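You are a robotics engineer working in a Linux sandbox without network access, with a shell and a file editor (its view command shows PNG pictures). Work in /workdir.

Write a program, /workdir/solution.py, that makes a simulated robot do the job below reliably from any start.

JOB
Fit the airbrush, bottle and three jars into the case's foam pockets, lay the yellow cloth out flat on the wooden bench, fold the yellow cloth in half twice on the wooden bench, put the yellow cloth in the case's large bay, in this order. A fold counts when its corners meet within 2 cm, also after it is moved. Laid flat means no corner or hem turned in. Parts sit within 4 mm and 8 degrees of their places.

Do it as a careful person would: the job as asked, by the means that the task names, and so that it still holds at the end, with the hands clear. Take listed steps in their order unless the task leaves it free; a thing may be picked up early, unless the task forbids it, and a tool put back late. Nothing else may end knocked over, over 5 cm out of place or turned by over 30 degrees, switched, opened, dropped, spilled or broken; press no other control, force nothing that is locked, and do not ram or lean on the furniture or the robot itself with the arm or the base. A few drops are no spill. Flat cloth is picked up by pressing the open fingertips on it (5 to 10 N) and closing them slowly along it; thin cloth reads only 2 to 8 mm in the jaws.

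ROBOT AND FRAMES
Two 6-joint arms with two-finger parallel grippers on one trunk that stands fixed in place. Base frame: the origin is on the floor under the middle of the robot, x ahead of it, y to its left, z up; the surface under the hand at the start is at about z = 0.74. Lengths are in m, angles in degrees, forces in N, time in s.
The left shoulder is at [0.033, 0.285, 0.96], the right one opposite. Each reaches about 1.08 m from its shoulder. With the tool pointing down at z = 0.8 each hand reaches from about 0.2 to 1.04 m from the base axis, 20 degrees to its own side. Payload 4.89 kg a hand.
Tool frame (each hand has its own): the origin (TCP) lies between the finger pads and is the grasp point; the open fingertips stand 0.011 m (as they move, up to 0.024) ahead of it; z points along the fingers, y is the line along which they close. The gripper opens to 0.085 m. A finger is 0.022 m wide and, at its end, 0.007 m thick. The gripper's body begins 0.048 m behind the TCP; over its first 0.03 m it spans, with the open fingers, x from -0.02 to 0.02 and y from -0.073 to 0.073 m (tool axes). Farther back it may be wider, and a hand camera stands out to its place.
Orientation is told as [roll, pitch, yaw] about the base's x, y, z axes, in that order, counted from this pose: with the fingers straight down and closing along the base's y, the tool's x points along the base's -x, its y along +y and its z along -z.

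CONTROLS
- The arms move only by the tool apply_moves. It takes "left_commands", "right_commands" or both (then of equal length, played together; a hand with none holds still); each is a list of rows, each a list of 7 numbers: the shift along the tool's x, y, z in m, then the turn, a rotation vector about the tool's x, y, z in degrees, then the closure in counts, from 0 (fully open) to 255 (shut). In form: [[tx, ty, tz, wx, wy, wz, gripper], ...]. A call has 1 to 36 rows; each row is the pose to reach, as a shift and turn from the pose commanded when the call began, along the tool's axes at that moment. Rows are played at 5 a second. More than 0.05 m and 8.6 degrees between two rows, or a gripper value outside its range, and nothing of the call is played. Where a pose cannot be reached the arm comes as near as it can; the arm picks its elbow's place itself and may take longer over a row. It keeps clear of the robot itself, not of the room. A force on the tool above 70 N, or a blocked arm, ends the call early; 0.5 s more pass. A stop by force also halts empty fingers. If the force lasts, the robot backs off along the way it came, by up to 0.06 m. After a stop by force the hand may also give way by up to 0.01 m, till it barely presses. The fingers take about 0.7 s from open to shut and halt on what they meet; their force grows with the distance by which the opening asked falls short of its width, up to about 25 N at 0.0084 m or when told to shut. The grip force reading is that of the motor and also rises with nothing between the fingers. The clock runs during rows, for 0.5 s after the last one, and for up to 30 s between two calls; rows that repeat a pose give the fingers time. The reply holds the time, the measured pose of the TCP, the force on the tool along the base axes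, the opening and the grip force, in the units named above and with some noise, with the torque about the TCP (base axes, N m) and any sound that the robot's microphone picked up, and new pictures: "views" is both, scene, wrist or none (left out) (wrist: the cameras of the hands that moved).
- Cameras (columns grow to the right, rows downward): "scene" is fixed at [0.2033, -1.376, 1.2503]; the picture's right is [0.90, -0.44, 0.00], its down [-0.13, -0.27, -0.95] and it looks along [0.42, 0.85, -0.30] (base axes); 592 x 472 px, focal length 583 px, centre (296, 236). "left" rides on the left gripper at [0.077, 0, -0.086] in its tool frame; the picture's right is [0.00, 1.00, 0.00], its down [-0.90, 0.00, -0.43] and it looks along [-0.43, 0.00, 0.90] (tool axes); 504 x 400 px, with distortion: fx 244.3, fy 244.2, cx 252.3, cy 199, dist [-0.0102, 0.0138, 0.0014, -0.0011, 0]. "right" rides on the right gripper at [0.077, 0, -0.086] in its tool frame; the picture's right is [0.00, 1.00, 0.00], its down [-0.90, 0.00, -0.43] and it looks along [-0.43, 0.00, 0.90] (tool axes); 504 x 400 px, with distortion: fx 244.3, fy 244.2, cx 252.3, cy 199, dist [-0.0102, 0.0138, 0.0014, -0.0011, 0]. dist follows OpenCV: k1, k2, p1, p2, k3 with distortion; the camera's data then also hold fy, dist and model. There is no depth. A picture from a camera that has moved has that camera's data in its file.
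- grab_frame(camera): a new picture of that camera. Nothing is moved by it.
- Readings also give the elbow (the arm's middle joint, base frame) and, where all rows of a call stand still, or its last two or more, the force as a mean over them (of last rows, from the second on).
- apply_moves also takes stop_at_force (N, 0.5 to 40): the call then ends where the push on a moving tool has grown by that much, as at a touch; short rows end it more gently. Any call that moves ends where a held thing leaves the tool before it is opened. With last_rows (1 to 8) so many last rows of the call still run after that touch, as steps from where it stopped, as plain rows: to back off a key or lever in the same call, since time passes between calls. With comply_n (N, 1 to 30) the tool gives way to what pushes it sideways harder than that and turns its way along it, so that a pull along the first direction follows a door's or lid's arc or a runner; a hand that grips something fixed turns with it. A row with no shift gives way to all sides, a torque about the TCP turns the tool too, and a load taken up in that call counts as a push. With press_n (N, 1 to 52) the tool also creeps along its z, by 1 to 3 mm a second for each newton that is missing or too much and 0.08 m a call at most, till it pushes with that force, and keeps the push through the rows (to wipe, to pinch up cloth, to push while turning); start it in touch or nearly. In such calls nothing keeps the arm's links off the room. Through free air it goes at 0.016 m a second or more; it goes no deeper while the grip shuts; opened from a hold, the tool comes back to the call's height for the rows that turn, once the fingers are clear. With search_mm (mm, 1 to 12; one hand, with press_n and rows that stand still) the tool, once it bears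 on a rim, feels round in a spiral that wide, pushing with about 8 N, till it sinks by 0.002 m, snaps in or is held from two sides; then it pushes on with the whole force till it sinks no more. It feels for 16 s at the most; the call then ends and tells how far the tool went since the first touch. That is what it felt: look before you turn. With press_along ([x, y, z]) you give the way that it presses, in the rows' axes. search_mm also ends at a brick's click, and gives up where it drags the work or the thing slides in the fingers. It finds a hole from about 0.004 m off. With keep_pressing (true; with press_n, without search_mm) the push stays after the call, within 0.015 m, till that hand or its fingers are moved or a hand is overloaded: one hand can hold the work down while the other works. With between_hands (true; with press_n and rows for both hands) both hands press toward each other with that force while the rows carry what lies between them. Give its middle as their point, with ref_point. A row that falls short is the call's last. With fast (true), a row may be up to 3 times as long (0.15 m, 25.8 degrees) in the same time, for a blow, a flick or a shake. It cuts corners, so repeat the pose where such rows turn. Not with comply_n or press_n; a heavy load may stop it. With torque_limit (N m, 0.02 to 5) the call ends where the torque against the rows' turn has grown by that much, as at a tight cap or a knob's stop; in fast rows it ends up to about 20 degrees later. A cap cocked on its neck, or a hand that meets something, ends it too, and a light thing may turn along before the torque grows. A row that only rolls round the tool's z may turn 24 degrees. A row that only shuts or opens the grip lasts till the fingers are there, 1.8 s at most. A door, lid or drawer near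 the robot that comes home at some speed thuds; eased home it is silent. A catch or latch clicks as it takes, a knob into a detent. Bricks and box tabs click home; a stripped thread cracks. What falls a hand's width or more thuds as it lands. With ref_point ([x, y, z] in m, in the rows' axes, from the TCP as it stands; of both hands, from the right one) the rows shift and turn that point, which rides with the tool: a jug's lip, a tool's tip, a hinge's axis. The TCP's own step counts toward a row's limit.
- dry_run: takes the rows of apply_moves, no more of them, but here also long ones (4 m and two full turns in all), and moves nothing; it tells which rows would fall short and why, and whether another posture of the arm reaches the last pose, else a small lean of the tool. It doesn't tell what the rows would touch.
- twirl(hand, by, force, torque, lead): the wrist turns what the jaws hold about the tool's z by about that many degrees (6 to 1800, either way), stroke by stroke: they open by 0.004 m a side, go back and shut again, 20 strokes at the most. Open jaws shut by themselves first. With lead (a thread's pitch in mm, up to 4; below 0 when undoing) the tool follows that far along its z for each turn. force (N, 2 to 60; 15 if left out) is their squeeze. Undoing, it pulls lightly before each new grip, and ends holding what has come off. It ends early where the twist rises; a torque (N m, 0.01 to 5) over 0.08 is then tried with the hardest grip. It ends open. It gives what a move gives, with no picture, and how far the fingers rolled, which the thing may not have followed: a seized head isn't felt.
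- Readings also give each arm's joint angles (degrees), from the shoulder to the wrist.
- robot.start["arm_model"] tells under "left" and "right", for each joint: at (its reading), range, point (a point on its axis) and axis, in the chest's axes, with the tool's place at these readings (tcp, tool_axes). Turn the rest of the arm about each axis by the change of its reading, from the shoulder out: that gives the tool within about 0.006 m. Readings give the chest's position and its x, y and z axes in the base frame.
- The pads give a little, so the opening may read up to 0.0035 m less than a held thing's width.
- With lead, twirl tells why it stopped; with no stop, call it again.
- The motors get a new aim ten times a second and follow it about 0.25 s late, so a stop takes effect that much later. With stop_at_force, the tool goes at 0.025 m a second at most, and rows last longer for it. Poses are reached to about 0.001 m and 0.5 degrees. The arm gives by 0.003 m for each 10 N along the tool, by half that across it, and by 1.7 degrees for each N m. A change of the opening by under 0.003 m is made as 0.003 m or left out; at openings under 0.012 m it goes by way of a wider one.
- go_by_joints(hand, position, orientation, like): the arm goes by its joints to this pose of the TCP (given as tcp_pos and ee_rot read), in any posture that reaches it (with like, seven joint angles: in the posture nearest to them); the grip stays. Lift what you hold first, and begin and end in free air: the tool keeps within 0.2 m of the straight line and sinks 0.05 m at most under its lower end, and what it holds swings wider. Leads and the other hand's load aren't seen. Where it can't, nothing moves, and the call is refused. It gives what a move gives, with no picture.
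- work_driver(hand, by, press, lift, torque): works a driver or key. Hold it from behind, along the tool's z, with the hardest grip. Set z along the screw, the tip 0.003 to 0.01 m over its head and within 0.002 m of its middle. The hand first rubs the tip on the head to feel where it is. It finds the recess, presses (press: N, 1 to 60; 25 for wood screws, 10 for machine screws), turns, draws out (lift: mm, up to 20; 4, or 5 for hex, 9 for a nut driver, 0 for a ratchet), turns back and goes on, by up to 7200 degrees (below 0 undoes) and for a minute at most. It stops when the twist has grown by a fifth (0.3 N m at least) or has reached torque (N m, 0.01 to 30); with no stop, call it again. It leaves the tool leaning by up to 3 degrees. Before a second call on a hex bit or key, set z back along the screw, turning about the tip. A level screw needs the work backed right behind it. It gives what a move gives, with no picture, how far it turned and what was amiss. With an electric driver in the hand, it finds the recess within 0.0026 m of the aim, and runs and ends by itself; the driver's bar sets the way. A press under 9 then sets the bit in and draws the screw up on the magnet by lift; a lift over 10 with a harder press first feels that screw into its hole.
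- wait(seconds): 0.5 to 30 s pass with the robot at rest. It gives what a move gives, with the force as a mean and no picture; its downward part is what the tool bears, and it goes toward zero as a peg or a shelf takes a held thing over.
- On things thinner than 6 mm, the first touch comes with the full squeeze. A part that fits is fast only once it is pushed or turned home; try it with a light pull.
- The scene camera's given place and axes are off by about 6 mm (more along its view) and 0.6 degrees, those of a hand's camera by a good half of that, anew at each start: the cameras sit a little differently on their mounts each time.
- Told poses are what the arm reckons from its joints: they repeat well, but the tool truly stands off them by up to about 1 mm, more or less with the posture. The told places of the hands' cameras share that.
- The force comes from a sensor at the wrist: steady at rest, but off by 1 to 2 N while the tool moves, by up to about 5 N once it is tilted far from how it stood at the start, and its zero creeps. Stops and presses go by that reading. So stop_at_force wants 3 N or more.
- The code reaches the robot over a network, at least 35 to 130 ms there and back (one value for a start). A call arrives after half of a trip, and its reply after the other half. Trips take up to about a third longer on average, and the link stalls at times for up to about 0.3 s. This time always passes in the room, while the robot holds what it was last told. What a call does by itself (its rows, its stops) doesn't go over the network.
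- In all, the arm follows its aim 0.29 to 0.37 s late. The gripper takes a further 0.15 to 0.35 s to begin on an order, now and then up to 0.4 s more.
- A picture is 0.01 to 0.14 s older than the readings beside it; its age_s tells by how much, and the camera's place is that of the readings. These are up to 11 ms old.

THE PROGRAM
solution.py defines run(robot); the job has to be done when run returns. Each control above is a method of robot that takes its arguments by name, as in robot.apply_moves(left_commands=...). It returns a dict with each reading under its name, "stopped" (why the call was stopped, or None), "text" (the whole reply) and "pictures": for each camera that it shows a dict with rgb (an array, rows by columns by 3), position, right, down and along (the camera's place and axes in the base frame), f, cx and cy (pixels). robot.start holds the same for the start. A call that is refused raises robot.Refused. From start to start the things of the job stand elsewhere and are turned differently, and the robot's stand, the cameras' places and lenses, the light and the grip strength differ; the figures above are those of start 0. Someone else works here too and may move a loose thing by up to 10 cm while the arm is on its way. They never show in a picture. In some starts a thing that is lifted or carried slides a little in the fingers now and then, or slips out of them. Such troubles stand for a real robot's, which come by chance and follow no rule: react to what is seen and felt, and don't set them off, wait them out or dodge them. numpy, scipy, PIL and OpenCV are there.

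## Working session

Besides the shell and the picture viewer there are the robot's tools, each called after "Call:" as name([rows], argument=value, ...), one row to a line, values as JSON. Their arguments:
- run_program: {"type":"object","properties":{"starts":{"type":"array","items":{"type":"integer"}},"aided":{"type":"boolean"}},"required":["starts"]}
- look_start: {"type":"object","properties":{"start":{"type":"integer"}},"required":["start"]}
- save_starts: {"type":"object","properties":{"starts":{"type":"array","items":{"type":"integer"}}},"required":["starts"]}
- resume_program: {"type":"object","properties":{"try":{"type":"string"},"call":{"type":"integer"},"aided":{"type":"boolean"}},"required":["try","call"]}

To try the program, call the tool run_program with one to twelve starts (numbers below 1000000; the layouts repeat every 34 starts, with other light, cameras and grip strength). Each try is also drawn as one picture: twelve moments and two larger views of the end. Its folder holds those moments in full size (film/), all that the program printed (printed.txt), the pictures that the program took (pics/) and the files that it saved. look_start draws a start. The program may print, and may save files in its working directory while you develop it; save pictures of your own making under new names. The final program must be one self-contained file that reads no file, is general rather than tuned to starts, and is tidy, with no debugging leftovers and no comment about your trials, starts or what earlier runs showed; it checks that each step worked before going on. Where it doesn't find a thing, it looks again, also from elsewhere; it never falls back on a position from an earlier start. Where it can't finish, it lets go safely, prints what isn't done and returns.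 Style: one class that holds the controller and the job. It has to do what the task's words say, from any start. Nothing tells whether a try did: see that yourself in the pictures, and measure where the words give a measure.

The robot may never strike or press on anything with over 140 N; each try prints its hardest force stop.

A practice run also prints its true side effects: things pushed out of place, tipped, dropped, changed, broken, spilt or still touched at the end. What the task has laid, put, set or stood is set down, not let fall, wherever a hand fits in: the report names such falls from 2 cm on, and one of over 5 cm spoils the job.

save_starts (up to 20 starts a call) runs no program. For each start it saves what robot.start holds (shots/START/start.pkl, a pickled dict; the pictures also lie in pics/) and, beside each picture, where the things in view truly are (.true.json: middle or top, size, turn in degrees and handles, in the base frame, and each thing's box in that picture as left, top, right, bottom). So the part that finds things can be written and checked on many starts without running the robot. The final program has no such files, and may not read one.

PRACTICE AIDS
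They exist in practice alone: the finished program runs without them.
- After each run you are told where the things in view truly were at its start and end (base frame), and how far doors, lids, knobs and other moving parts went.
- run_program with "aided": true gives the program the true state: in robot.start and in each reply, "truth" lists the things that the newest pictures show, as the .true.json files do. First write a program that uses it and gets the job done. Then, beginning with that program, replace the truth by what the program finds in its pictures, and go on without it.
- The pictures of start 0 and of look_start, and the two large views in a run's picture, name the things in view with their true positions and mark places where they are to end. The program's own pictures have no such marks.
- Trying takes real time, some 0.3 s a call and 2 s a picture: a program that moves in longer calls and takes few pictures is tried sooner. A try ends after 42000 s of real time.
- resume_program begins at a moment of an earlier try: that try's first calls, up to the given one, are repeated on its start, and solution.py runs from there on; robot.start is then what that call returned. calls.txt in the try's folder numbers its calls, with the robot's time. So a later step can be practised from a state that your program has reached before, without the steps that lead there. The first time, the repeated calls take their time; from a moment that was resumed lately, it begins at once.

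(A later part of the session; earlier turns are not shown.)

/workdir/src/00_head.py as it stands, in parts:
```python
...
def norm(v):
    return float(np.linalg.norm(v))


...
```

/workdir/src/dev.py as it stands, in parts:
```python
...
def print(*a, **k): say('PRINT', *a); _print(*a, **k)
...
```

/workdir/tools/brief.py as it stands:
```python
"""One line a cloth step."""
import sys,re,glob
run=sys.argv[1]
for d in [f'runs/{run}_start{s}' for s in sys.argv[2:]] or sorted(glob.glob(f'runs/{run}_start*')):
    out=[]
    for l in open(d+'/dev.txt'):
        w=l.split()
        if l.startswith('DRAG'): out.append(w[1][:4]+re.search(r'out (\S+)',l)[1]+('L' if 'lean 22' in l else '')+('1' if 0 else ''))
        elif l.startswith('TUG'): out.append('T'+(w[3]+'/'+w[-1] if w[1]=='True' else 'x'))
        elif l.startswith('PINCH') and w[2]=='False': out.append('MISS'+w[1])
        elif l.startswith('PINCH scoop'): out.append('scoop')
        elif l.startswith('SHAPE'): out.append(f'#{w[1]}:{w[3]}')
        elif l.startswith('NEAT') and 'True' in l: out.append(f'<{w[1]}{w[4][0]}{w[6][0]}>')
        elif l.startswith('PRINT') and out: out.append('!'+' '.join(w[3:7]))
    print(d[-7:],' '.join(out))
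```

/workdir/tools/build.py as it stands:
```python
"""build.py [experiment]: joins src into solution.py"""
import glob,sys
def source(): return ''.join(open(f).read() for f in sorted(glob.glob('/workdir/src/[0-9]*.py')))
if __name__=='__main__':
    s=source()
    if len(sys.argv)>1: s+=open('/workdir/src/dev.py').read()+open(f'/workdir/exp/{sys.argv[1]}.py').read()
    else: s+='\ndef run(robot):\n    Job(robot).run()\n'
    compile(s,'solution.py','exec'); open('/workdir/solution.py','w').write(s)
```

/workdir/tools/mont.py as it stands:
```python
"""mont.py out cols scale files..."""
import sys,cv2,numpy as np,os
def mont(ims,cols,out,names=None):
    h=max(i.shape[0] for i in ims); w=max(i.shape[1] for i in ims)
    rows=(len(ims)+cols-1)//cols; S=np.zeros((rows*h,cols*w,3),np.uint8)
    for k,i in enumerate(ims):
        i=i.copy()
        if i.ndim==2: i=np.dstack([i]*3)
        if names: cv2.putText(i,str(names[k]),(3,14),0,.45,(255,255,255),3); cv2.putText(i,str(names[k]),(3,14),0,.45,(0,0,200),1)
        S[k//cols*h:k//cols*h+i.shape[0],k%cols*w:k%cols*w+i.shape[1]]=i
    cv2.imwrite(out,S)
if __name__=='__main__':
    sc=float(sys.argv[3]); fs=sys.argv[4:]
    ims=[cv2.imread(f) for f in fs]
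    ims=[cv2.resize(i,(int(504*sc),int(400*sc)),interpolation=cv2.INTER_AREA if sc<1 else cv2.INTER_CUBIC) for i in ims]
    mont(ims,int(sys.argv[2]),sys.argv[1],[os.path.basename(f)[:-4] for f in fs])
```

```bash
cd /workdir; cat tools/lib.py; cat src/06_colour.py | sed -n 1,105p; ls runs/025_start42/ runs/039_start41 | head -30; ls tools
```

```text
import pickle,json,sys,glob,os
sys.path.insert(0,'/workdir/tools')
from mont import mont
import build
exec(build.source())
class Pic(dict):
    def __missing__(s,k):
        if k!='rgb': raise KeyError(k)
        return np.ascontiguousarray(cv2.imread(s['file'])[...,::-1])
def log(run):
    d=f'/workdir/runs/{run}'
    if os.path.exists(d+'/log.pkl'): return woods(pickle.load(open(d+'/log.pkl','rb')))
    f=open(d+'/log2.pkl','rb'); L=[]
    try:
        while 1: L.append(pickle.load(f))
    except EOFError: pass
    files=sorted((x for x in glob.glob(d+'/pics/*.png') if not os.path.basename(x).startswith('000_')),key=lambda x:int(os.path.basename(x).split('_')[0]))
    if not glob.glob(d+'/pics/000_*'): files=files[len(files)-len(L):]
    for e,x in zip(L,files): e['pic']=Pic(e['pic'],file=x); assert e['cam'] in os.path.basename(x)
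    L=L[:len(files)]
    W={e['cam']:e['wood'] for e in L if e['wood'] is not None}
    for e in L:
        if e['wood'] is None: e['wood']=W.get(e['cam'])
    return L
def bgr(v,sc=1):
    im=np.ascontiguousarray(v.rgb[...,::-1]); return im if sc==1 else cv2.resize(im,None,fx=sc,fy=sc,interpolation=cv2.INTER_AREA if sc<1 else cv2.INTER_CUBIC)
def true(e,name): return [o for o in (e['truth'] or []) if o['name']==name]
def corners_on(e,sc=1):
    v=as_view(e['pic']); im=bgr(v,sc); c=true(e,'yellow cloth')
    if c:
        for k,p in enumerate(project(v,c[0]['own_corners'])*sc):
            cv2.circle(im,tuple(map(int,p)),4,(0,0,255),1); cv2.putText(im,str(k),(int(p[0])+5,int(p[1])),0,.4,(255,0,0),1)
    return im
def topview(e,mid,half=.22,res=.001,z=.742,mark=True):
    v=as_view(e['pic']); n=int(2*half/res); u=(np.arange(n)-n/2)*res
    P=np.stack(np.broadcast_arrays(mid[0]-u[:,None],mid[1]-u[None,:],z),-1); px=project(v,P).astype(np.float32)
    im=cv2.remap(bgr(v),px[...,0],px[...,1],cv2.INTER_CUBIC); c=true(e,'yellow cloth')
    if c and mark:
        for k,p in enumerate(c[0]['own_corners']):
            q=(int(n/2-(p[1]-mid[1])/res),int(n/2-(p[0]-mid[0])/res)); cv2.circle(im,q,3,(0,0,255),1); cv2.putText(im,f'{k}:{round((p[2]-.74)*1000)}',(q[0]+4,q[1]-3),0,.35,(255,0,0),1)
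    return im
def cloth_top(e,half=.22,res=.0012): return topview(e,true(e,'yellow cloth')[0]['centre'],half,res)
def rect(v,mid,yaw,hx,hy,res,z):
    """top view in a frame: x right, y up"""
    x=np.arange(-hx,hx,res); y=np.arange(hy,-hy,-res); X,Y=np.meshgrid(x,y)
    P=at_height(mid,z)+X[...,None]*toward(yaw)+Y[...,None]*toward(yaw+90); px=project(v,P).astype(np.float32)
    return cv2.remap(bgr(v),px[...,0],px[...,1],cv2.INTER_CUBIC)
def gamma(im,g=.6): return (255*(im/255.)**g).astype(np.uint8)

def rpose(r,h): return np.array(r[h+'_tcp_pos']),tool(*r[h+'_ee_rot'])
def mounts(s):
    f=f'/workdir/v/mount{s}.pkl'
    if not os.path.exists(f):
        st=pickle.load(open(f'/workdir/shots/{s}/start.pkl','rb')); M={'scene':np.zeros(6)}
        for h in HANDS:
            v=in_tool_axes(as_view(st['pictures'][h]),rpose(st,h)); V=[v]
            if s<12: V+=[Record(**{**vars(v),'rgb':e['pic']['rgb']}) for e in log(f'009_start{s}') if e['cam']==h and e['tag']=='survey']
            M[h],q=mount_error(V); M[h+'q']=q
        pickle.dump(M,open(f,'wb'))
    return pickle.load(open(f,'rb'))
def things(s): return json.load(open(f'/workdir/shots/{s}/pics/000_scene.true.json'))['things']
def cview(e,s):
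    v=add_colours(remounted(as_view(e['pic']),mounts(s%34)[e['cam']] if s<24 else np.zeros(6)),e['wood']); h=e['cam']
    if h!='scene':
        p,R=rpose(e['reading'],h); hide(v,[p+b@R.T for b in gripper_bodies(e['reading'][h+'_gripper_width'])])
    return v
def draw_part(im,v,part,col=(0,255,0),sc=1):
    for c,(P,W) in part_outline(part.kind,part.R.T@(v.origin-part.p)).items():
        for p in (project(v,part.p+P@part.R.T)+.5)*sc-.5: cv2.circle(im,tuple(np.round(np.clip(p,-9,3000)).astype(int).tolist()),0,col,-1)
_add=add_colours
def add_colours(v,wood=None): return _add(v,wood if wood is not None else wood_colour([v],.74))
def woods(L):
    W={}
    for h in HANDS+('scene',):
        V=[e for e in L if e['cam']==h and ('survey' in e['tag'] or 'calib' in e['tag'] or h=='scene')][:3] or [e for e in L if e['cam']==h and e['reading'][h+'_tcp_pos'][2]>1.0][:3]
        if not V: continue
        vs=[as_view(e['pic']) for e in V]
        for v,e in zip(vs,V):
            if h!='scene': p,R=rpose(e['reading'],h); hide(v,[p+b@R.T for b in gripper_bodies(e['reading'][h+'_gripper_width'])])
        W[h]=wood_colour(vs,.74)
    for e in L: e['wood']=W.get(e['cam'])
    return L
def lview(e):
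    v=add_colours(remounted(as_view(e['pic']),e.get('mount',np.zeros(6))),e['wood']); h=e['cam']
    if h!='scene':
        p,R=rpose(e['reading'],h); hide(v,[p+b@R.T for b in gripper_bodies(e['reading'][h+'_gripper_width'])])
    return v
def crop(im,c,w,h):
    im=cv2.copyMakeBorder(im,h,h,w,w,cv2.BORDER_CONSTANT); c=np.clip(np.round(c).astype(int),0,[im.shape[1]-2*w,im.shape[0]-2*h]); return im[c[1]+h//2:c[1]+h//2+h,c[0]+w//2:c[0]+w//2+w]
mm=lambda v:np.round(1000*np.asarray(v,float),1)
def true_part(kind,o):
    c=np.array(o['centre']); return Record(kind=kind,p=c-kind.length/2*UP,R=np.eye(3))
def full_view(e):
    v=remounted(as_view(e['pic']),e['mount']); r=e['reading']
    for h in HANDS:
        p,R=np.array(r[h+'_tcp_pos']),tool(*r[h+'_ee_rot']); hide(v,[p+b@R.T for b in gripper_bodies(r[h+'_gripper_width'])])
    return add_colours(v,e['wood'])
def job(s=0):
    return Job(Record(start=pickle.load(open(f'/workdir/shots/{s}/start.pkl','rb'))))
def tints(view):
    """A view's red and blue tints and its brightness."""
    soft = cv2.GaussianBlur(view.rgb.astype(np.float32), (0, 0), 0.8) + 2
    return np.log(soft[..., 0] / soft[..., 1]), np.log(soft[..., 2] / soft[..., 1]), soft[..., 1]


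def wood_colour(views, top):
    """The commonest colour in the middle of the bench, as one camera's views show it."""
    points = np.mgrid[0.47:1.0:0.005, -0.35:0.52:0.005, top:top + 1].reshape(3, -1).T
    found = []
    for view in views:
        pixels = project(view, points)
        found.append(np.column_stack([sample(image, pixels[sample(view.seen, pixels) > 0.99]) for image in tints(view)]))
    found = np.vstack(found)
    found = found[found[:, 2] > 0.6 * np.percentile(found[:, 2], 85)]
    like = lambda colour: (np.abs(found[:, :2] - colour[:2]) < [0.06, 0.1]).all(axis=1)
    return np.median(found[max(map(like, found[::1 + len(found) // 60]), key=np.sum)], axis=0)


def add_colours(view, wood):
    """Gives a view its brightness and its red and blue tints, all counted from those of the wood."""
    red, blue, light = tints(view)
    view.red, view.blue = red - wood[0], blue - wood[1]
    woody = tinted(view, "wood") > 0.7
    view.exposure = float(np.median(light[woody])) if woody.sum() > 5000 else wood[2]
    view.light = light / view.exposure
    return view


def tinted(view, name):
    """How well each pixel has a tint, from 0 to 1."""
    red, blue, red_spread, blue_spread = {
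        "wood": (0, 0, 0.08, 0.15), "grey": (-0.14, 0.27, 0.12, 0.17), "blue": (-0.7, 0.73, 0.38, 0.32),
        "red": (1.3, 0.05, 0.75, 0.4), "orange": (0.48, -0.5, 0.27, 0.42), "case": (-0.3, 0.47, 0.16, 0.16),
        "teal": (-0.62, 0.3, 0.33, 0.15)}[name]
    return np.exp(-(((view.red - red) / red_spread) ** 2 + ((view.blue - blue) / blue_spread) ** 2) ** 2)


def hide(view, bodies):
    """Marks what convex bodies, each given by its corners, cover in a view."""
    cover = np.zeros(view.seen.shape, np.uint8)
    for corners in bodies:
        if np.min((corners - view.origin) @ view.axes[:, 2]) > 0.01:
            cv2.fillConvexPoly(cover, cv2.convexHull(np.clip(project(view, corners), -3000, 3000).astype(np.int32)), 1)
    view.seen &= cover == 0


def gripper_bodies(opening):
    """The gripper as convex bodies in tool axes, a little larger than it is."""
    half, ahead = max(opening, 0) / 2, finger_reach(opening)
    block = lambda x, ys, zs: np.array(list(itertools.product((-x, x), ys, zs)))
    pad = block(0.0125, (half - 0.0015, half + 0.0145), (ahead - 0.04, ahead + 0.0015))
    link = np.vstack([block(0.021, (half + 0.002, half + 0.034), (ahead - 0.05, ahead - 0.042)), block(0.021, (0.004, 0.05), (-0.068,))])
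    palm = np.vstack([block(0.013, (-0.016, 0.016), (-0.048,)), block(0.03, (-0.03, 0.03), (-0.066,))])
    return [palm] + [body * [1, side, 1] for body in (pad, link) for side in (1, -1)]


def finger_points(opening):
    """Points spread over the fingers and their links, in tool axes."""
    sections = [(0, 0.011, 0.007), (0.012, 0.011, 0.009), (0.025, 0.011, 0.013), (0.036, 0.011, 0.016), (0.046, 0.019, 0.03), (0.06, 0.019, 0.033)]
    return np.array([(x, side * (opening / 2 + y), finger_reach(opening) - back) for back, wide, thick in sections
                     for x in (-wide, 0, wide) for y in (0, thick / 2, thick) for side in (1, -1)])


def disc(radius):
    return cv2.getStructuringElement(cv2.MORPH_ELLIPSE, (2 * radius + 1, 2 * radius + 1))


def opened(mask, radius):
    return cv2.morphologyEx(mask.astype(np.uint8), cv2.MORPH_OPEN, disc(radius)) > 0


def closed(mask, radius):
    return cv2.morphologyEx(mask.astype(np.uint8), cv2.MORPH_CLOSE, disc(radius)) > 0


def grown(mask, radius):
    return cv2.dilate(mask.astype(np.uint8), disc(radius)) > 0


def patches(mask, least):
    """The mask's connected patches of at least so many pixels, the largest first."""
    count, labels, stats, _ = cv2.connectedComponentsWithStats(mask.astype(np.uint8))
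    order = sorted(range(1, count), key=lambda k: -stats[k, cv2.CC_STAT_AREA])
    return [labels == k for k in order if stats[k, cv2.CC_STAT_AREA] >= least]


def sample(image, pixels, outside=0.0):
    """The image's values at pixel positions of any shape."""
    pixels = np.asarray(pixels)
    return ndimage.map_coordinates(np.asarray(image, np.float32), [pixels[..., 1], pixels[..., 0]], order=1, cval=outside)


def yellow(view):
    """Mask of the yellow cloth."""
    hue = (view.red > -0.2) & (view.red < 0.1 - 0.2 * view.blue) & (view.red < 0.26)
    sure = opened(hue & (view.blue < -0.45) & (view.light > 0.25), 2)
    likely = opened(hue & (view.blue < -0.24) & (view.light > 0.06), 1)
    mask = np.zeros_like(likely)
    for patch in patches(likely, 40):
        if (patch & sure).sum() > 0.1 * patch.sum():
            mask |= patch
    return ndimage.binary_fill_holes(closed(mask, 3))


runs/025_start42/:
calls.txt
dev.txt
film.png
log2.pkl
printed.txt
solution.py

runs/039_start41:
calls.txt
dev.txt
film
film.png
log2.pkl
pics
printed.txt
solution.py
brief.py
build.py
dry.py
dry2.py
dry3.py
dryall.sh
ed.py
fake.py
lib.py
mont.py
names.py
shapes.py
sheet.py
show.sh
story.sh
t_all.py
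t_cal.py
t_case.py
t_close.py
t_crop.py
t_fing.py
t_ik.py
t_insp.py
t_pinch.py
t_plan.py
t_raw.py
t_sel.py
t_seq.py
t_shape.py
t_space.py
t_survey.py
t_tags.py
t_tri.py
t_wall.py
```

```bash
cd /workdir; timeout 100 python3 tools/brief.py 025 | cut -c1-420 | head -70; grep -h "PINCH scoop" runs/025_start*/dev.txt | awk '{print $3,$(NF-1),$NF}' | tr '\n' ';'; sed -n '/def case_boxes/,/^$/p' src/08_things.py
```

```text
start21 #63:0.22 open['left', #77:0.42 spre170L #81:0.61 open['left', #91:0.49 spre170L #95:0.77 spre-30 #99:0.66 open['left', #109:0.56 spre170L #113:0.87 T-13/75 #114:0.94 T-16/68 #115:0.99 <0FT> spre-20 #119:1.00 Tx Tx !time is up')
start35 #84:0.19 open['left', #94:0.49 spre-180L #98:0.46 open['left', #108:0.58 spre-180L #112:0.99 T-10/101 #114:1.01 <0TT> fold-90 #118:0.52 <1TT> scoop #123:0.26 <2TT> scoop #128:0.23 open['left', #154:0.49 !time is up')
start36 #83:0.19 open['left', #93:0.47 MISSspread #96:0.49 spre170L #100:0.37 open['left', #110:0.56 spre170L #114:0.92 T-7/83 #115:1.02 <0TT> fold-90 #119:0.52 <1TT> MISSscoop #123:0.52 <1TF> MISSscoop #127:0.52 <1TT> MISSscoop #131:0.52 <1TT> MISSscoop #135:0.52 <1TT> !time is up')
start39 #55:0.20 open['left', #65:0.55 spre-20 #69:0.70 spre160L #73:0.77 T-13/63 #74:0.83 spre-10 #78:0.91 Tx Tx spre160L #82:0.94 Tx Tx spre160L #86:0.92 Tx T-97/62 #87:0.99 T-5/81 #88:1.01 <0TT> fold90 #92:0.52 <1TT> scoop #97:0.26 <2TT> scoop #102:0.24 <2FT> open['left', #124:0.47 spre-30 !time is up')
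start41 #61:0.18 open['left', #71:0.56 spre-10 #75:0.74 spre170L #79:0.75 Tx spre170L #83:0.87 T2/39 #84:1.02 <0TT> fold-90 #88:0.53 <1TT> scoop #93:0.26 <2TT> scoop #98:0.27 open['left',L #117:0.45 spre-10 #121:0.71 open['left',L #131:0.48 !time is up')
start42 #221:0.16 open['left', #239:0.59 spre-180 #243:0.83 Tx spre-20 #247:0.97 T170/78 #249:1.02 Tx spre-20 #253:0.88 Tx spre-180 #257:0.85 Tx spre-20 !time is up')
start43 #67:0.20 open['left', #82:0.51 spre-180 #86:0.46 open['left', #96:0.43 spre-180L #100:0.74 spre-20 #104:0.69 spre-180 #108:0.85 T-9/79 #109:1.01 <0FT> T-6/101 #110:1.02 <0FT> MISSspread #113:0.98 spre-20 !time is up')
start44 #120:0.17 open['left', #139:0.48 spre-180L #143:0.46 open['left', #153:0.51 spre-180L #157:0.48 open['left', #167:0.52 spre-180L #171:0.80 spre-10 #175:0.88 T161/81 #176:0.92 T161/46 #177:0.92 !time is up')
start47 #67:0.20 open['left', #77:0.48 spre-180L #81:0.75 spre0 #85:0.74 T174/73 #86:0.82 spre-180L #90:0.79 T8/53 #91:0.92 T99/55 #92:0.92 spre-180L #96:0.88 T10/36 #97:1.02 <0TT> fold-90 #101:0.52 <1TT> MISSscoop #105:0.51 <1TT> scoop #110:0.25 <2TT> scoop #115:0.25 open['left', #135:0.42 spre-180L #140:0.44 !time is up')
start48 #69:0.17 open['left', #79:0.43 spre0 #83:0.75 spre-180 #87:0.84 Tx spre0 #91:0.82 T-178/68 #92:0.83 spre-180 #97:0.89 Tx spre0 #101:0.86 T178/73 #102:1.02 <0TT> fold90 #106:0.53 <1TT> MISSscoop #110:0.53 <1TT> scoop #115:0.26 <2TT> MISSscoop #120:0.19 !time is up')
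start50 #65:0.19 !the cloth has slipped #72:0.28 open['left', #82:0.47 spre-180L #86:0.82 spre170L #90:0.82 T-10/67 #91:0.82 spre0 #95:0.76 T180/54 #96:0.92 T-180/42 #97:0.97 spre0 #101:0.81 T179/64 #102:0.98 T-2/54 #103:0.97 spre170L #107:0.91 T-6/65 #108:0.98 Tx spre-180L #112:0.85 Tx spre0 #116:0.76 T-177/59 #117:0.78 spre-180L #121:0.78 T1/60 #122:0.82 spre0 #126:0.81 T179/64 #127:0.98 T179/53 #128:0.98 !time is 
start56 #93:0.18 open['left', #112:0.37 spre170L #117:0.34 open['left', #127:0.39 spre170L #131:0.52 open['left', #141:0.46 spre170L #145:0.50 open['left', #155:0.45 spre170L #159:0.49 !time is up')
True w=6.4 w=12.5;True 177 w=6.7;False w=3.5 w=4.3;False w=3.1 w=3.5;False w=3.1 w=3.9;False w=2.7 w=3.5;True w=6.5 w=5.3;True -179 w=9.2;True w=6.0 w=6.4;True -178 w=53.6;False w=3.2 w=3.8;True w=6.4 w=7.7;True 172 w=6.4;False w=10.3 w=3.0;True w=4.2 w=4.2;False 176 w=3.0;def case_boxes(frame):
    """The case's floor, foam and walls."""
    wide, long, high = CASE_SIZE
    split = BAY_MIDDLE[1] - BAY_SIZE[1] / 2
    pieces = [(0, 0, wide, long, BAY_MIDDLE[2]), (0, (split - long / 2) / 2, wide, split + long / 2, FOAM_TOP)]
    pieces += [(0, y, wide, 0.004, high) for y in (0.002 - long / 2, split - 0.002, long / 2 - 0.002)]
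    pieces += [(x, 0, 0.004, long, high) for x in (0.002 - wide / 2, wide / 2 - 0.002)]
    p, R = frame
    return [box_at(p + R @ [x, y, 0], heading(R[:, 0]), size, p[2] + top) for x, y, *size, top in pieces]
```

```bash
cd /workdir; cat tools/t_tri.py; timeout 100 python3 tools/t_tri.py 025 2>&1 | cut -c1-220 | tail -40
```

```text
import sys,re,glob; sys.path.insert(0,'/workdir/tools')
from lib import *
from PIL import Image, ImageDraw
def raw(d):
    f=open(d+'/log2.pkl','rb'); L=[]
    try:
        while 1: L.append(pickle.load(f))
    except EOFError: pass
    return L
for run in sys.argv[1:]:
  for d in sorted(glob.glob(f'runs/{run}_start*')):
    L=raw(d); lines=open(d+'/dev.txt').read().split('\n'); state=0
    for l in lines:
        w=l.split()
        if l.startswith('DRAG open_out'): state=1
        elif state==1 and l.startswith('SHAPE'): k=int(w[1]); a0=w[3]; tp=l.split('tips')[1]
        elif state==1 and l.startswith('PINCH spread'):
            g=eval(re.search(r'\[\(.*?\)\]',l)[0])[0]; p=np.array([*g[1],0])/1000; hold={'l':'right','r':'left'}[g[0]]
            C=np.array(true(L[k],'yellow cloth')[0]['own_corners']); H=np.array(L[k]['reading'][hold+'_tcp_pos'])
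            a=int(np.linalg.norm(C-H,axis=1).argmin()); c=(a+2)%4
            y=unit((C[a]-C[c])*[1,1,0]); x=np.cross(y,UP); x*=np.sign(x@(C[(a+1)%4]-C[a])); m=(C[a]+C[c])/2
            f=lambda q:[int(round(1000*v)) for v in ((q-m)@x,(q-m)@y)]
            e=L[k+1] if 'pinched' in L[k+1]['tag'] else None
            txt=f'{d[-7:]} #{k} {a0} diag {norm(C[a]-C[c])*1000:.0f} held {norm((C[a]-H)[:2])*1000:.0f} B {f(C[(a+1)%4])} z{(C[(a+1)%4][2]-.74)*1000:.0f} D {f(C[(a+3)%4])} z{(C[(a+3)%4][2]-.74)*1000:.0f} pinch {f(p)} {w[-1]} {w[2]}'
            if w[2]=='True': state=2
            else: print(txt)
        elif state==2 and l.startswith('SHAPE'): print(txt,'->',w[3]); state=0
start21 #77 0.42 diag 372 held 10 B [139, 116] z1 D [116, -38] z1 pinch [128, -67] w=2.4 True -> 0.61
start21 #91 0.49 diag 410 held 20 B [228, 30] z1 D [145, -22] z2 pinch [204, 0] w=4.8 True -> 0.77
start21 #109 0.56 diag 428 held 17 B [172, 5] z2 D [245, 11] z11 pinch [208, -7] w=2.4 True -> 0.87
start35 #94 0.49 diag 441 held 24 B [208, 41] z1 D [192, -34] z2 pinch [172, 21] w=2.9 True -> 0.46
start35 #108 0.58 diag 433 held 23 B [242, 15] z1 D [171, 9] z3 pinch [201, -2] w=2.4 True -> 0.99
start36 #93 0.47 diag 421 held 21 B [167, 49] z4 D [198, -44] z1 pinch [156, -52] w=0.0 False
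start36 #96 0.49 diag 430 held 21 B [155, 45] z2 D [182, -48] z1 pinch [139, -52] w=3.5 True -> 0.37
start36 #110 0.56 diag 427 held 25 B [174, 33] z2 D [251, 9] z1 pinch [213, -7] w=3.1 True -> 0.92
start39 #65 0.55 diag 445 held 31 B [155, 5] z2 D [218, 31] z2 pinch [179, 7] w=2.4 True -> 0.70
start41 #71 0.56 diag 409 held 16 B [250, 2] z1 D [162, -11] z1 pinch [212, -12] w=2.4 True -> 0.74
start41 #117 0.45 diag 416 held 41 B [8, 88] z54 D [-227, -13] z1 pinch [-187, -28] w=2.4 True -> 0.71
start42 #239 0.59 diag 438 held 8 B [249, 5] z3 D [178, -16] z1 pinch [207, -12] w=2.4 True -> 0.83
start43 #82 0.51 diag 410 held 19 B [190, -36] z1 D [176, 74] z1 pinch [145, -42] w=2.3 True -> 0.46
start43 #96 0.43 diag 408 held 16 B [95, -72] z1 D [198, 51] z6 pinch [164, 23] w=2.3 True -> 0.74
start44 #139 0.48 diag 412 held 17 B [201, 49] z1 D [204, -37] z1 pinch [167, 23] w=3.6 True -> 0.46
start44 #153 0.51 diag 428 held 21 B [201, 44] z1 D [180, -45] z1 pinch [163, 20] w=2.5 True -> 0.48
start44 #167 0.52 diag 418 held 22 B [247, 13] z1 D [197, 18] z2 pinch [207, -6] w=3.2 True -> 0.80
start47 #77 0.48 diag 417 held 14 B [244, -1] z1 D [179, -7] z3 pinch [202, -18] w=2.6 True -> 0.75
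start47 #135 0.42 diag 400 held 16 B [180, 38] z1 D [224, -30] z1 pinch [180, -40] w=3.5 True -> 0.44
start48 #79 0.43 diag 393 held 22 B [134, 36] z1 D [115, 16] z1 pinch [159, 31] w=8.0 True -> 0.75
start50 #82 0.47 diag 452 held 40 B [73, 16] z1 D [206, -23] z7 pinch [165, -34] w=2.5 True -> 0.82
start56 #112 0.37 diag 413 held 29 B [101, 1] z1 D [50, -56] z1 pinch [121, -12] w=4.4 True -> 0.34
start56 #127 0.39 diag 419 held 17 B [183, 59] z5 D [121, -20] z1 pinch [153, 33] w=2.3 True -> 0.52
start56 #141 0.46 diag 424 held 21 B [174, -1] z13 D [186, 3] z1 pinch [172, -16] w=3.2 True -> 0.50
start56 #155 0.45 diag 437 held 23 B [177, 11] z13 D [200, 22] z1 pinch [181, 12] w=3.2 True -> 0.49
```

```bash
cd /workdir; cat > /tmp/b.py <<'E'
import glob,re,pickle,numpy as np
def raw(d):
    f=open(d+'/log2.pkl','rb'); L=[]
    try:
        while 1: L.append(pickle.load(f))
    except EOFError: pass
    return L
for d in sorted(glob.glob('runs/025_start*')):
    L=raw(d); state=0
    for l in open(d+'/dev.txt').read().split('\n'):
        w=l.split()
        if l.startswith('DRAG open_out'): state=1; txt=d[-2:]+' tri '+' '.join(w[-8:-2])
        elif state==1 and l.startswith('SHAPE'): k=int(w[1])
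        elif state==1 and l.startswith('PINCH spread') and w[2]=='True': state=2; txt+=f' #{k} '+l[l.index(')]')+3:]
        elif state==2 and l.startswith('STRETCH'): txt+=' span '+w[1]
        elif state==2 and l.startswith('DRAG spread'): txt+=' '+' '.join(w[-8:-2])
        elif state==2 and w[:1]==['look'] and 'dragged' in l:
            e=L[int(w[1])]; C=np.array([o for o in e['truth'] if o['name']=='yellow cloth'][0]['own_corners']); r=e['reading']; a,b=np.array(r['left_tcp_pos']),np.array(r['right_tcp_pos']); m=(a+b)/2; y=(a-b)/np.linalg.norm(a-b); x=np.cross(y,[0,0,1]); x*=np.sign(x@(m-C.mean(0)))
            txt+=' '+str([[int(1000*(c-m)@x),int(1000*(c-m)@y),int(1000*(c[2]-.74))] for c in C]).replace(' ','')
        elif state==2 and l.startswith('SHAPE'): print(txt.replace('swing','sw').replace('lean','L').replace('out ',''),'->',w[3]); state=0
E
timeout 100 python3 /tmp/b.py | sed 's/  */ /g' | cut -c1-230
```

```text
21 tri -10 sw -10 L 0 #77 l c2 [-33. 16. 46.] w=2.4 span 0.278 170 sw -34 L 22 [[-116,-140,2],[-208,163,1],[-43,161,1],[-1,-147,43]] -> 0.61
21 tri -10 sw -10 L 0 #91 l c2 [-1. -4. 41.] w=4.8 span 0.279 170 sw -53 L 22 [[-237,-16,2],[-2,-161,50],[5,141,28],[-260,172,7]] -> 0.77
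21 tri -10 sw -10 L 0 #109 l c2 [ 14. -13. 36.] w=2.4 span 0.296 170 sw -52 L 22 [[-258,-182,4],[-277,153,1],[14,158,33],[-1,-162,47]] -> 0.87
35 tri 10 sw 10 L 0 #94 l c2 [ 19. -14. 27.] w=2.9 span 0.254 -180 sw -62 L 22 [[-23,168,46],[-3,-150,59],[16,143,44],[-263,179,1]] -> 0.46
35 tri 10 sw 10 L 0 #108 l c0 [ 18. -10. 37.] w=2.4 span 0.326 -180 sw -57 L 22 [[10,181,34],[-269,179,6],[-267,-155,1],[31,-153,32]] -> 0.99
36 tri 0 sw 0 L 0 #96 l c2 [17. -6. 42.] w=3.5 span 0.287 170 sw -48 L 22 [[-45,111,3],[-192,205,2],[6,161,28],[-2,-163,52]] -> 0.37
36 tri 0 sw 0 L 0 #110 l c2 [ 18. -13. 33.] w=3.1 span 0.284 170 sw -62 L 22 [[-229,-188,3],[-275,143,1],[10,158,34],[-12,-159,43]] -> 0.92
39 tri -180 sw 0 L 0 #65 l c0 [21. 2. 17.] w=2.4 span 0.266 -20 sw 33 L 0 [[-190,56,5],[-255,169,1],[19,145,15],[0,-162,78]] -> 0.70
41 tri -180 sw 0 L 0 #71 l c2 [-18. -6. 41.] w=2.4 span 0.298 -10 sw 41 L 0 [[-158,-110,1],[-2,-166,39],[8,166,30],[-272,147,10]] -> 0.74
41 tri -180 sw 0 L 22 #117 l c3 [-17. -6. 41.] w=2.4 span 0.275 -10 sw 38 L 0 [[-7,-174,69],[-117,-48,1],[-266,147,1],[7,152,30]] -> 0.71
42 tri -10 sw -10 L 0 #239 l c0 [-20. 9. 46.] w=2.4 span 0.317 -180 sw -36 L 0 [[-220,-135,1],[0,-161,39],[11,174,11],[-254,190,1]] -> 0.83
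43 tri 20 sw 20 L 0 #82 l c0 [ 18. -23. 47.] w=2.3 span 0.295 -180 sw -60 L 0 [[0,165,13],[-214,176,7],[52,82,1],[0,-158,26]] -> 0.46
43 tri 20 sw 20 L 0 #96 l c0 [19. -9. 39.] w=2.3 span 0.242 -180 sw -75 L 22 [[12,140,31],[-3,-137,44],[-181,-88,1],[-273,172,4]] -> 0.74
44 tri 0 sw 0 L 0 #139 l c0 [19. -8. 39.] w=3.6 span 0.241 -180 sw -53 L 22 [[13,137,31],[-258,167,15],[10,180,22],[-2,-136,43]] -> 0.46
44 tri 0 sw 0 L 0 #153 l c0 [18. -9. 40.] w=2.5 span 0.246 -180 sw -54 L 22 [[14,138,30],[-262,176,13],[2,171,27],[-3,-142,65]] -> 0.48
44 tri 0 sw 0 L 0 #167 l c0 [-27. -2. 4.] w=3.2 span 0.295 -180 sw -48 L 22 [[-230,-20,2],[8,-162,36],[7,163,30],[-269,156,5]] -> 0.80
47 tri 0 sw 0 L 0 #77 l c0 [-25. 6. 25.] w=2.6 span 0.305 -180 sw -44 L 22 [[-249,-36,2],[-1,-167,43],[10,167,32],[-271,161,3]] -> 0.75
47 tri 0 sw 0 L 0 #135 l c1 [ 9. -10. 39.] w=3.5 span 0.298 -180 sw -43 L 22 [[-212,206,11],[11,157,32],[-1,-165,36],[-5,91,16]] -> 0.44
48 tri -180 sw 0 L 0 #79 l c2 [-26. 3. 32.] w=8.0 span 0.221 0 sw 55 L 0 [[-183,-96,7],[-4,-129,49],[-3,87,19],[-262,191,6]] -> 0.75
50 tri 10 sw 10 L 0 #82 l c3 [ 16. -10. 39.] w=2.5 span 0.276 -180 sw -51 L 22 [[11,-170,60],[-241,-71,3],[-273,159,1],[12,154,33]] -> 0.82
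56 tri 0 sw 0 L 0 #112 l c1 [-26. -0. 32.] w=4.4 span 0.246 170 sw -51 L 22 [[-4,-152,63],[-4,99,34],[-152,220,1],[-45,126,1]] -> 0.34
56 tri 0 sw 0 L 0 #127 l c3 [18. -9. 40.] w=2.3 span 0.256 170 sw -60 L 22 [[-269,149,2],[-134,50,1],[4,-136,32],[10,144,32]] -> 0.52
56 tri 0 sw 0 L 0 #141 l c1 [-14. 1. -6.] w=3.2 span 0.293 170 sw -57 L 22 [[-2,-168,64],[-2,131,76],[-227,206,1],[0,145,9]] -> 0.50
56 tri 0 sw 0 L 0 #155 l c1 [-7. 0. 13.] w=3.2 span 0.264 170 sw -61 L 22 [[-3,-157,79],[-1,127,57],[-265,178,3],[-1,153,31]] -> 0.49
```

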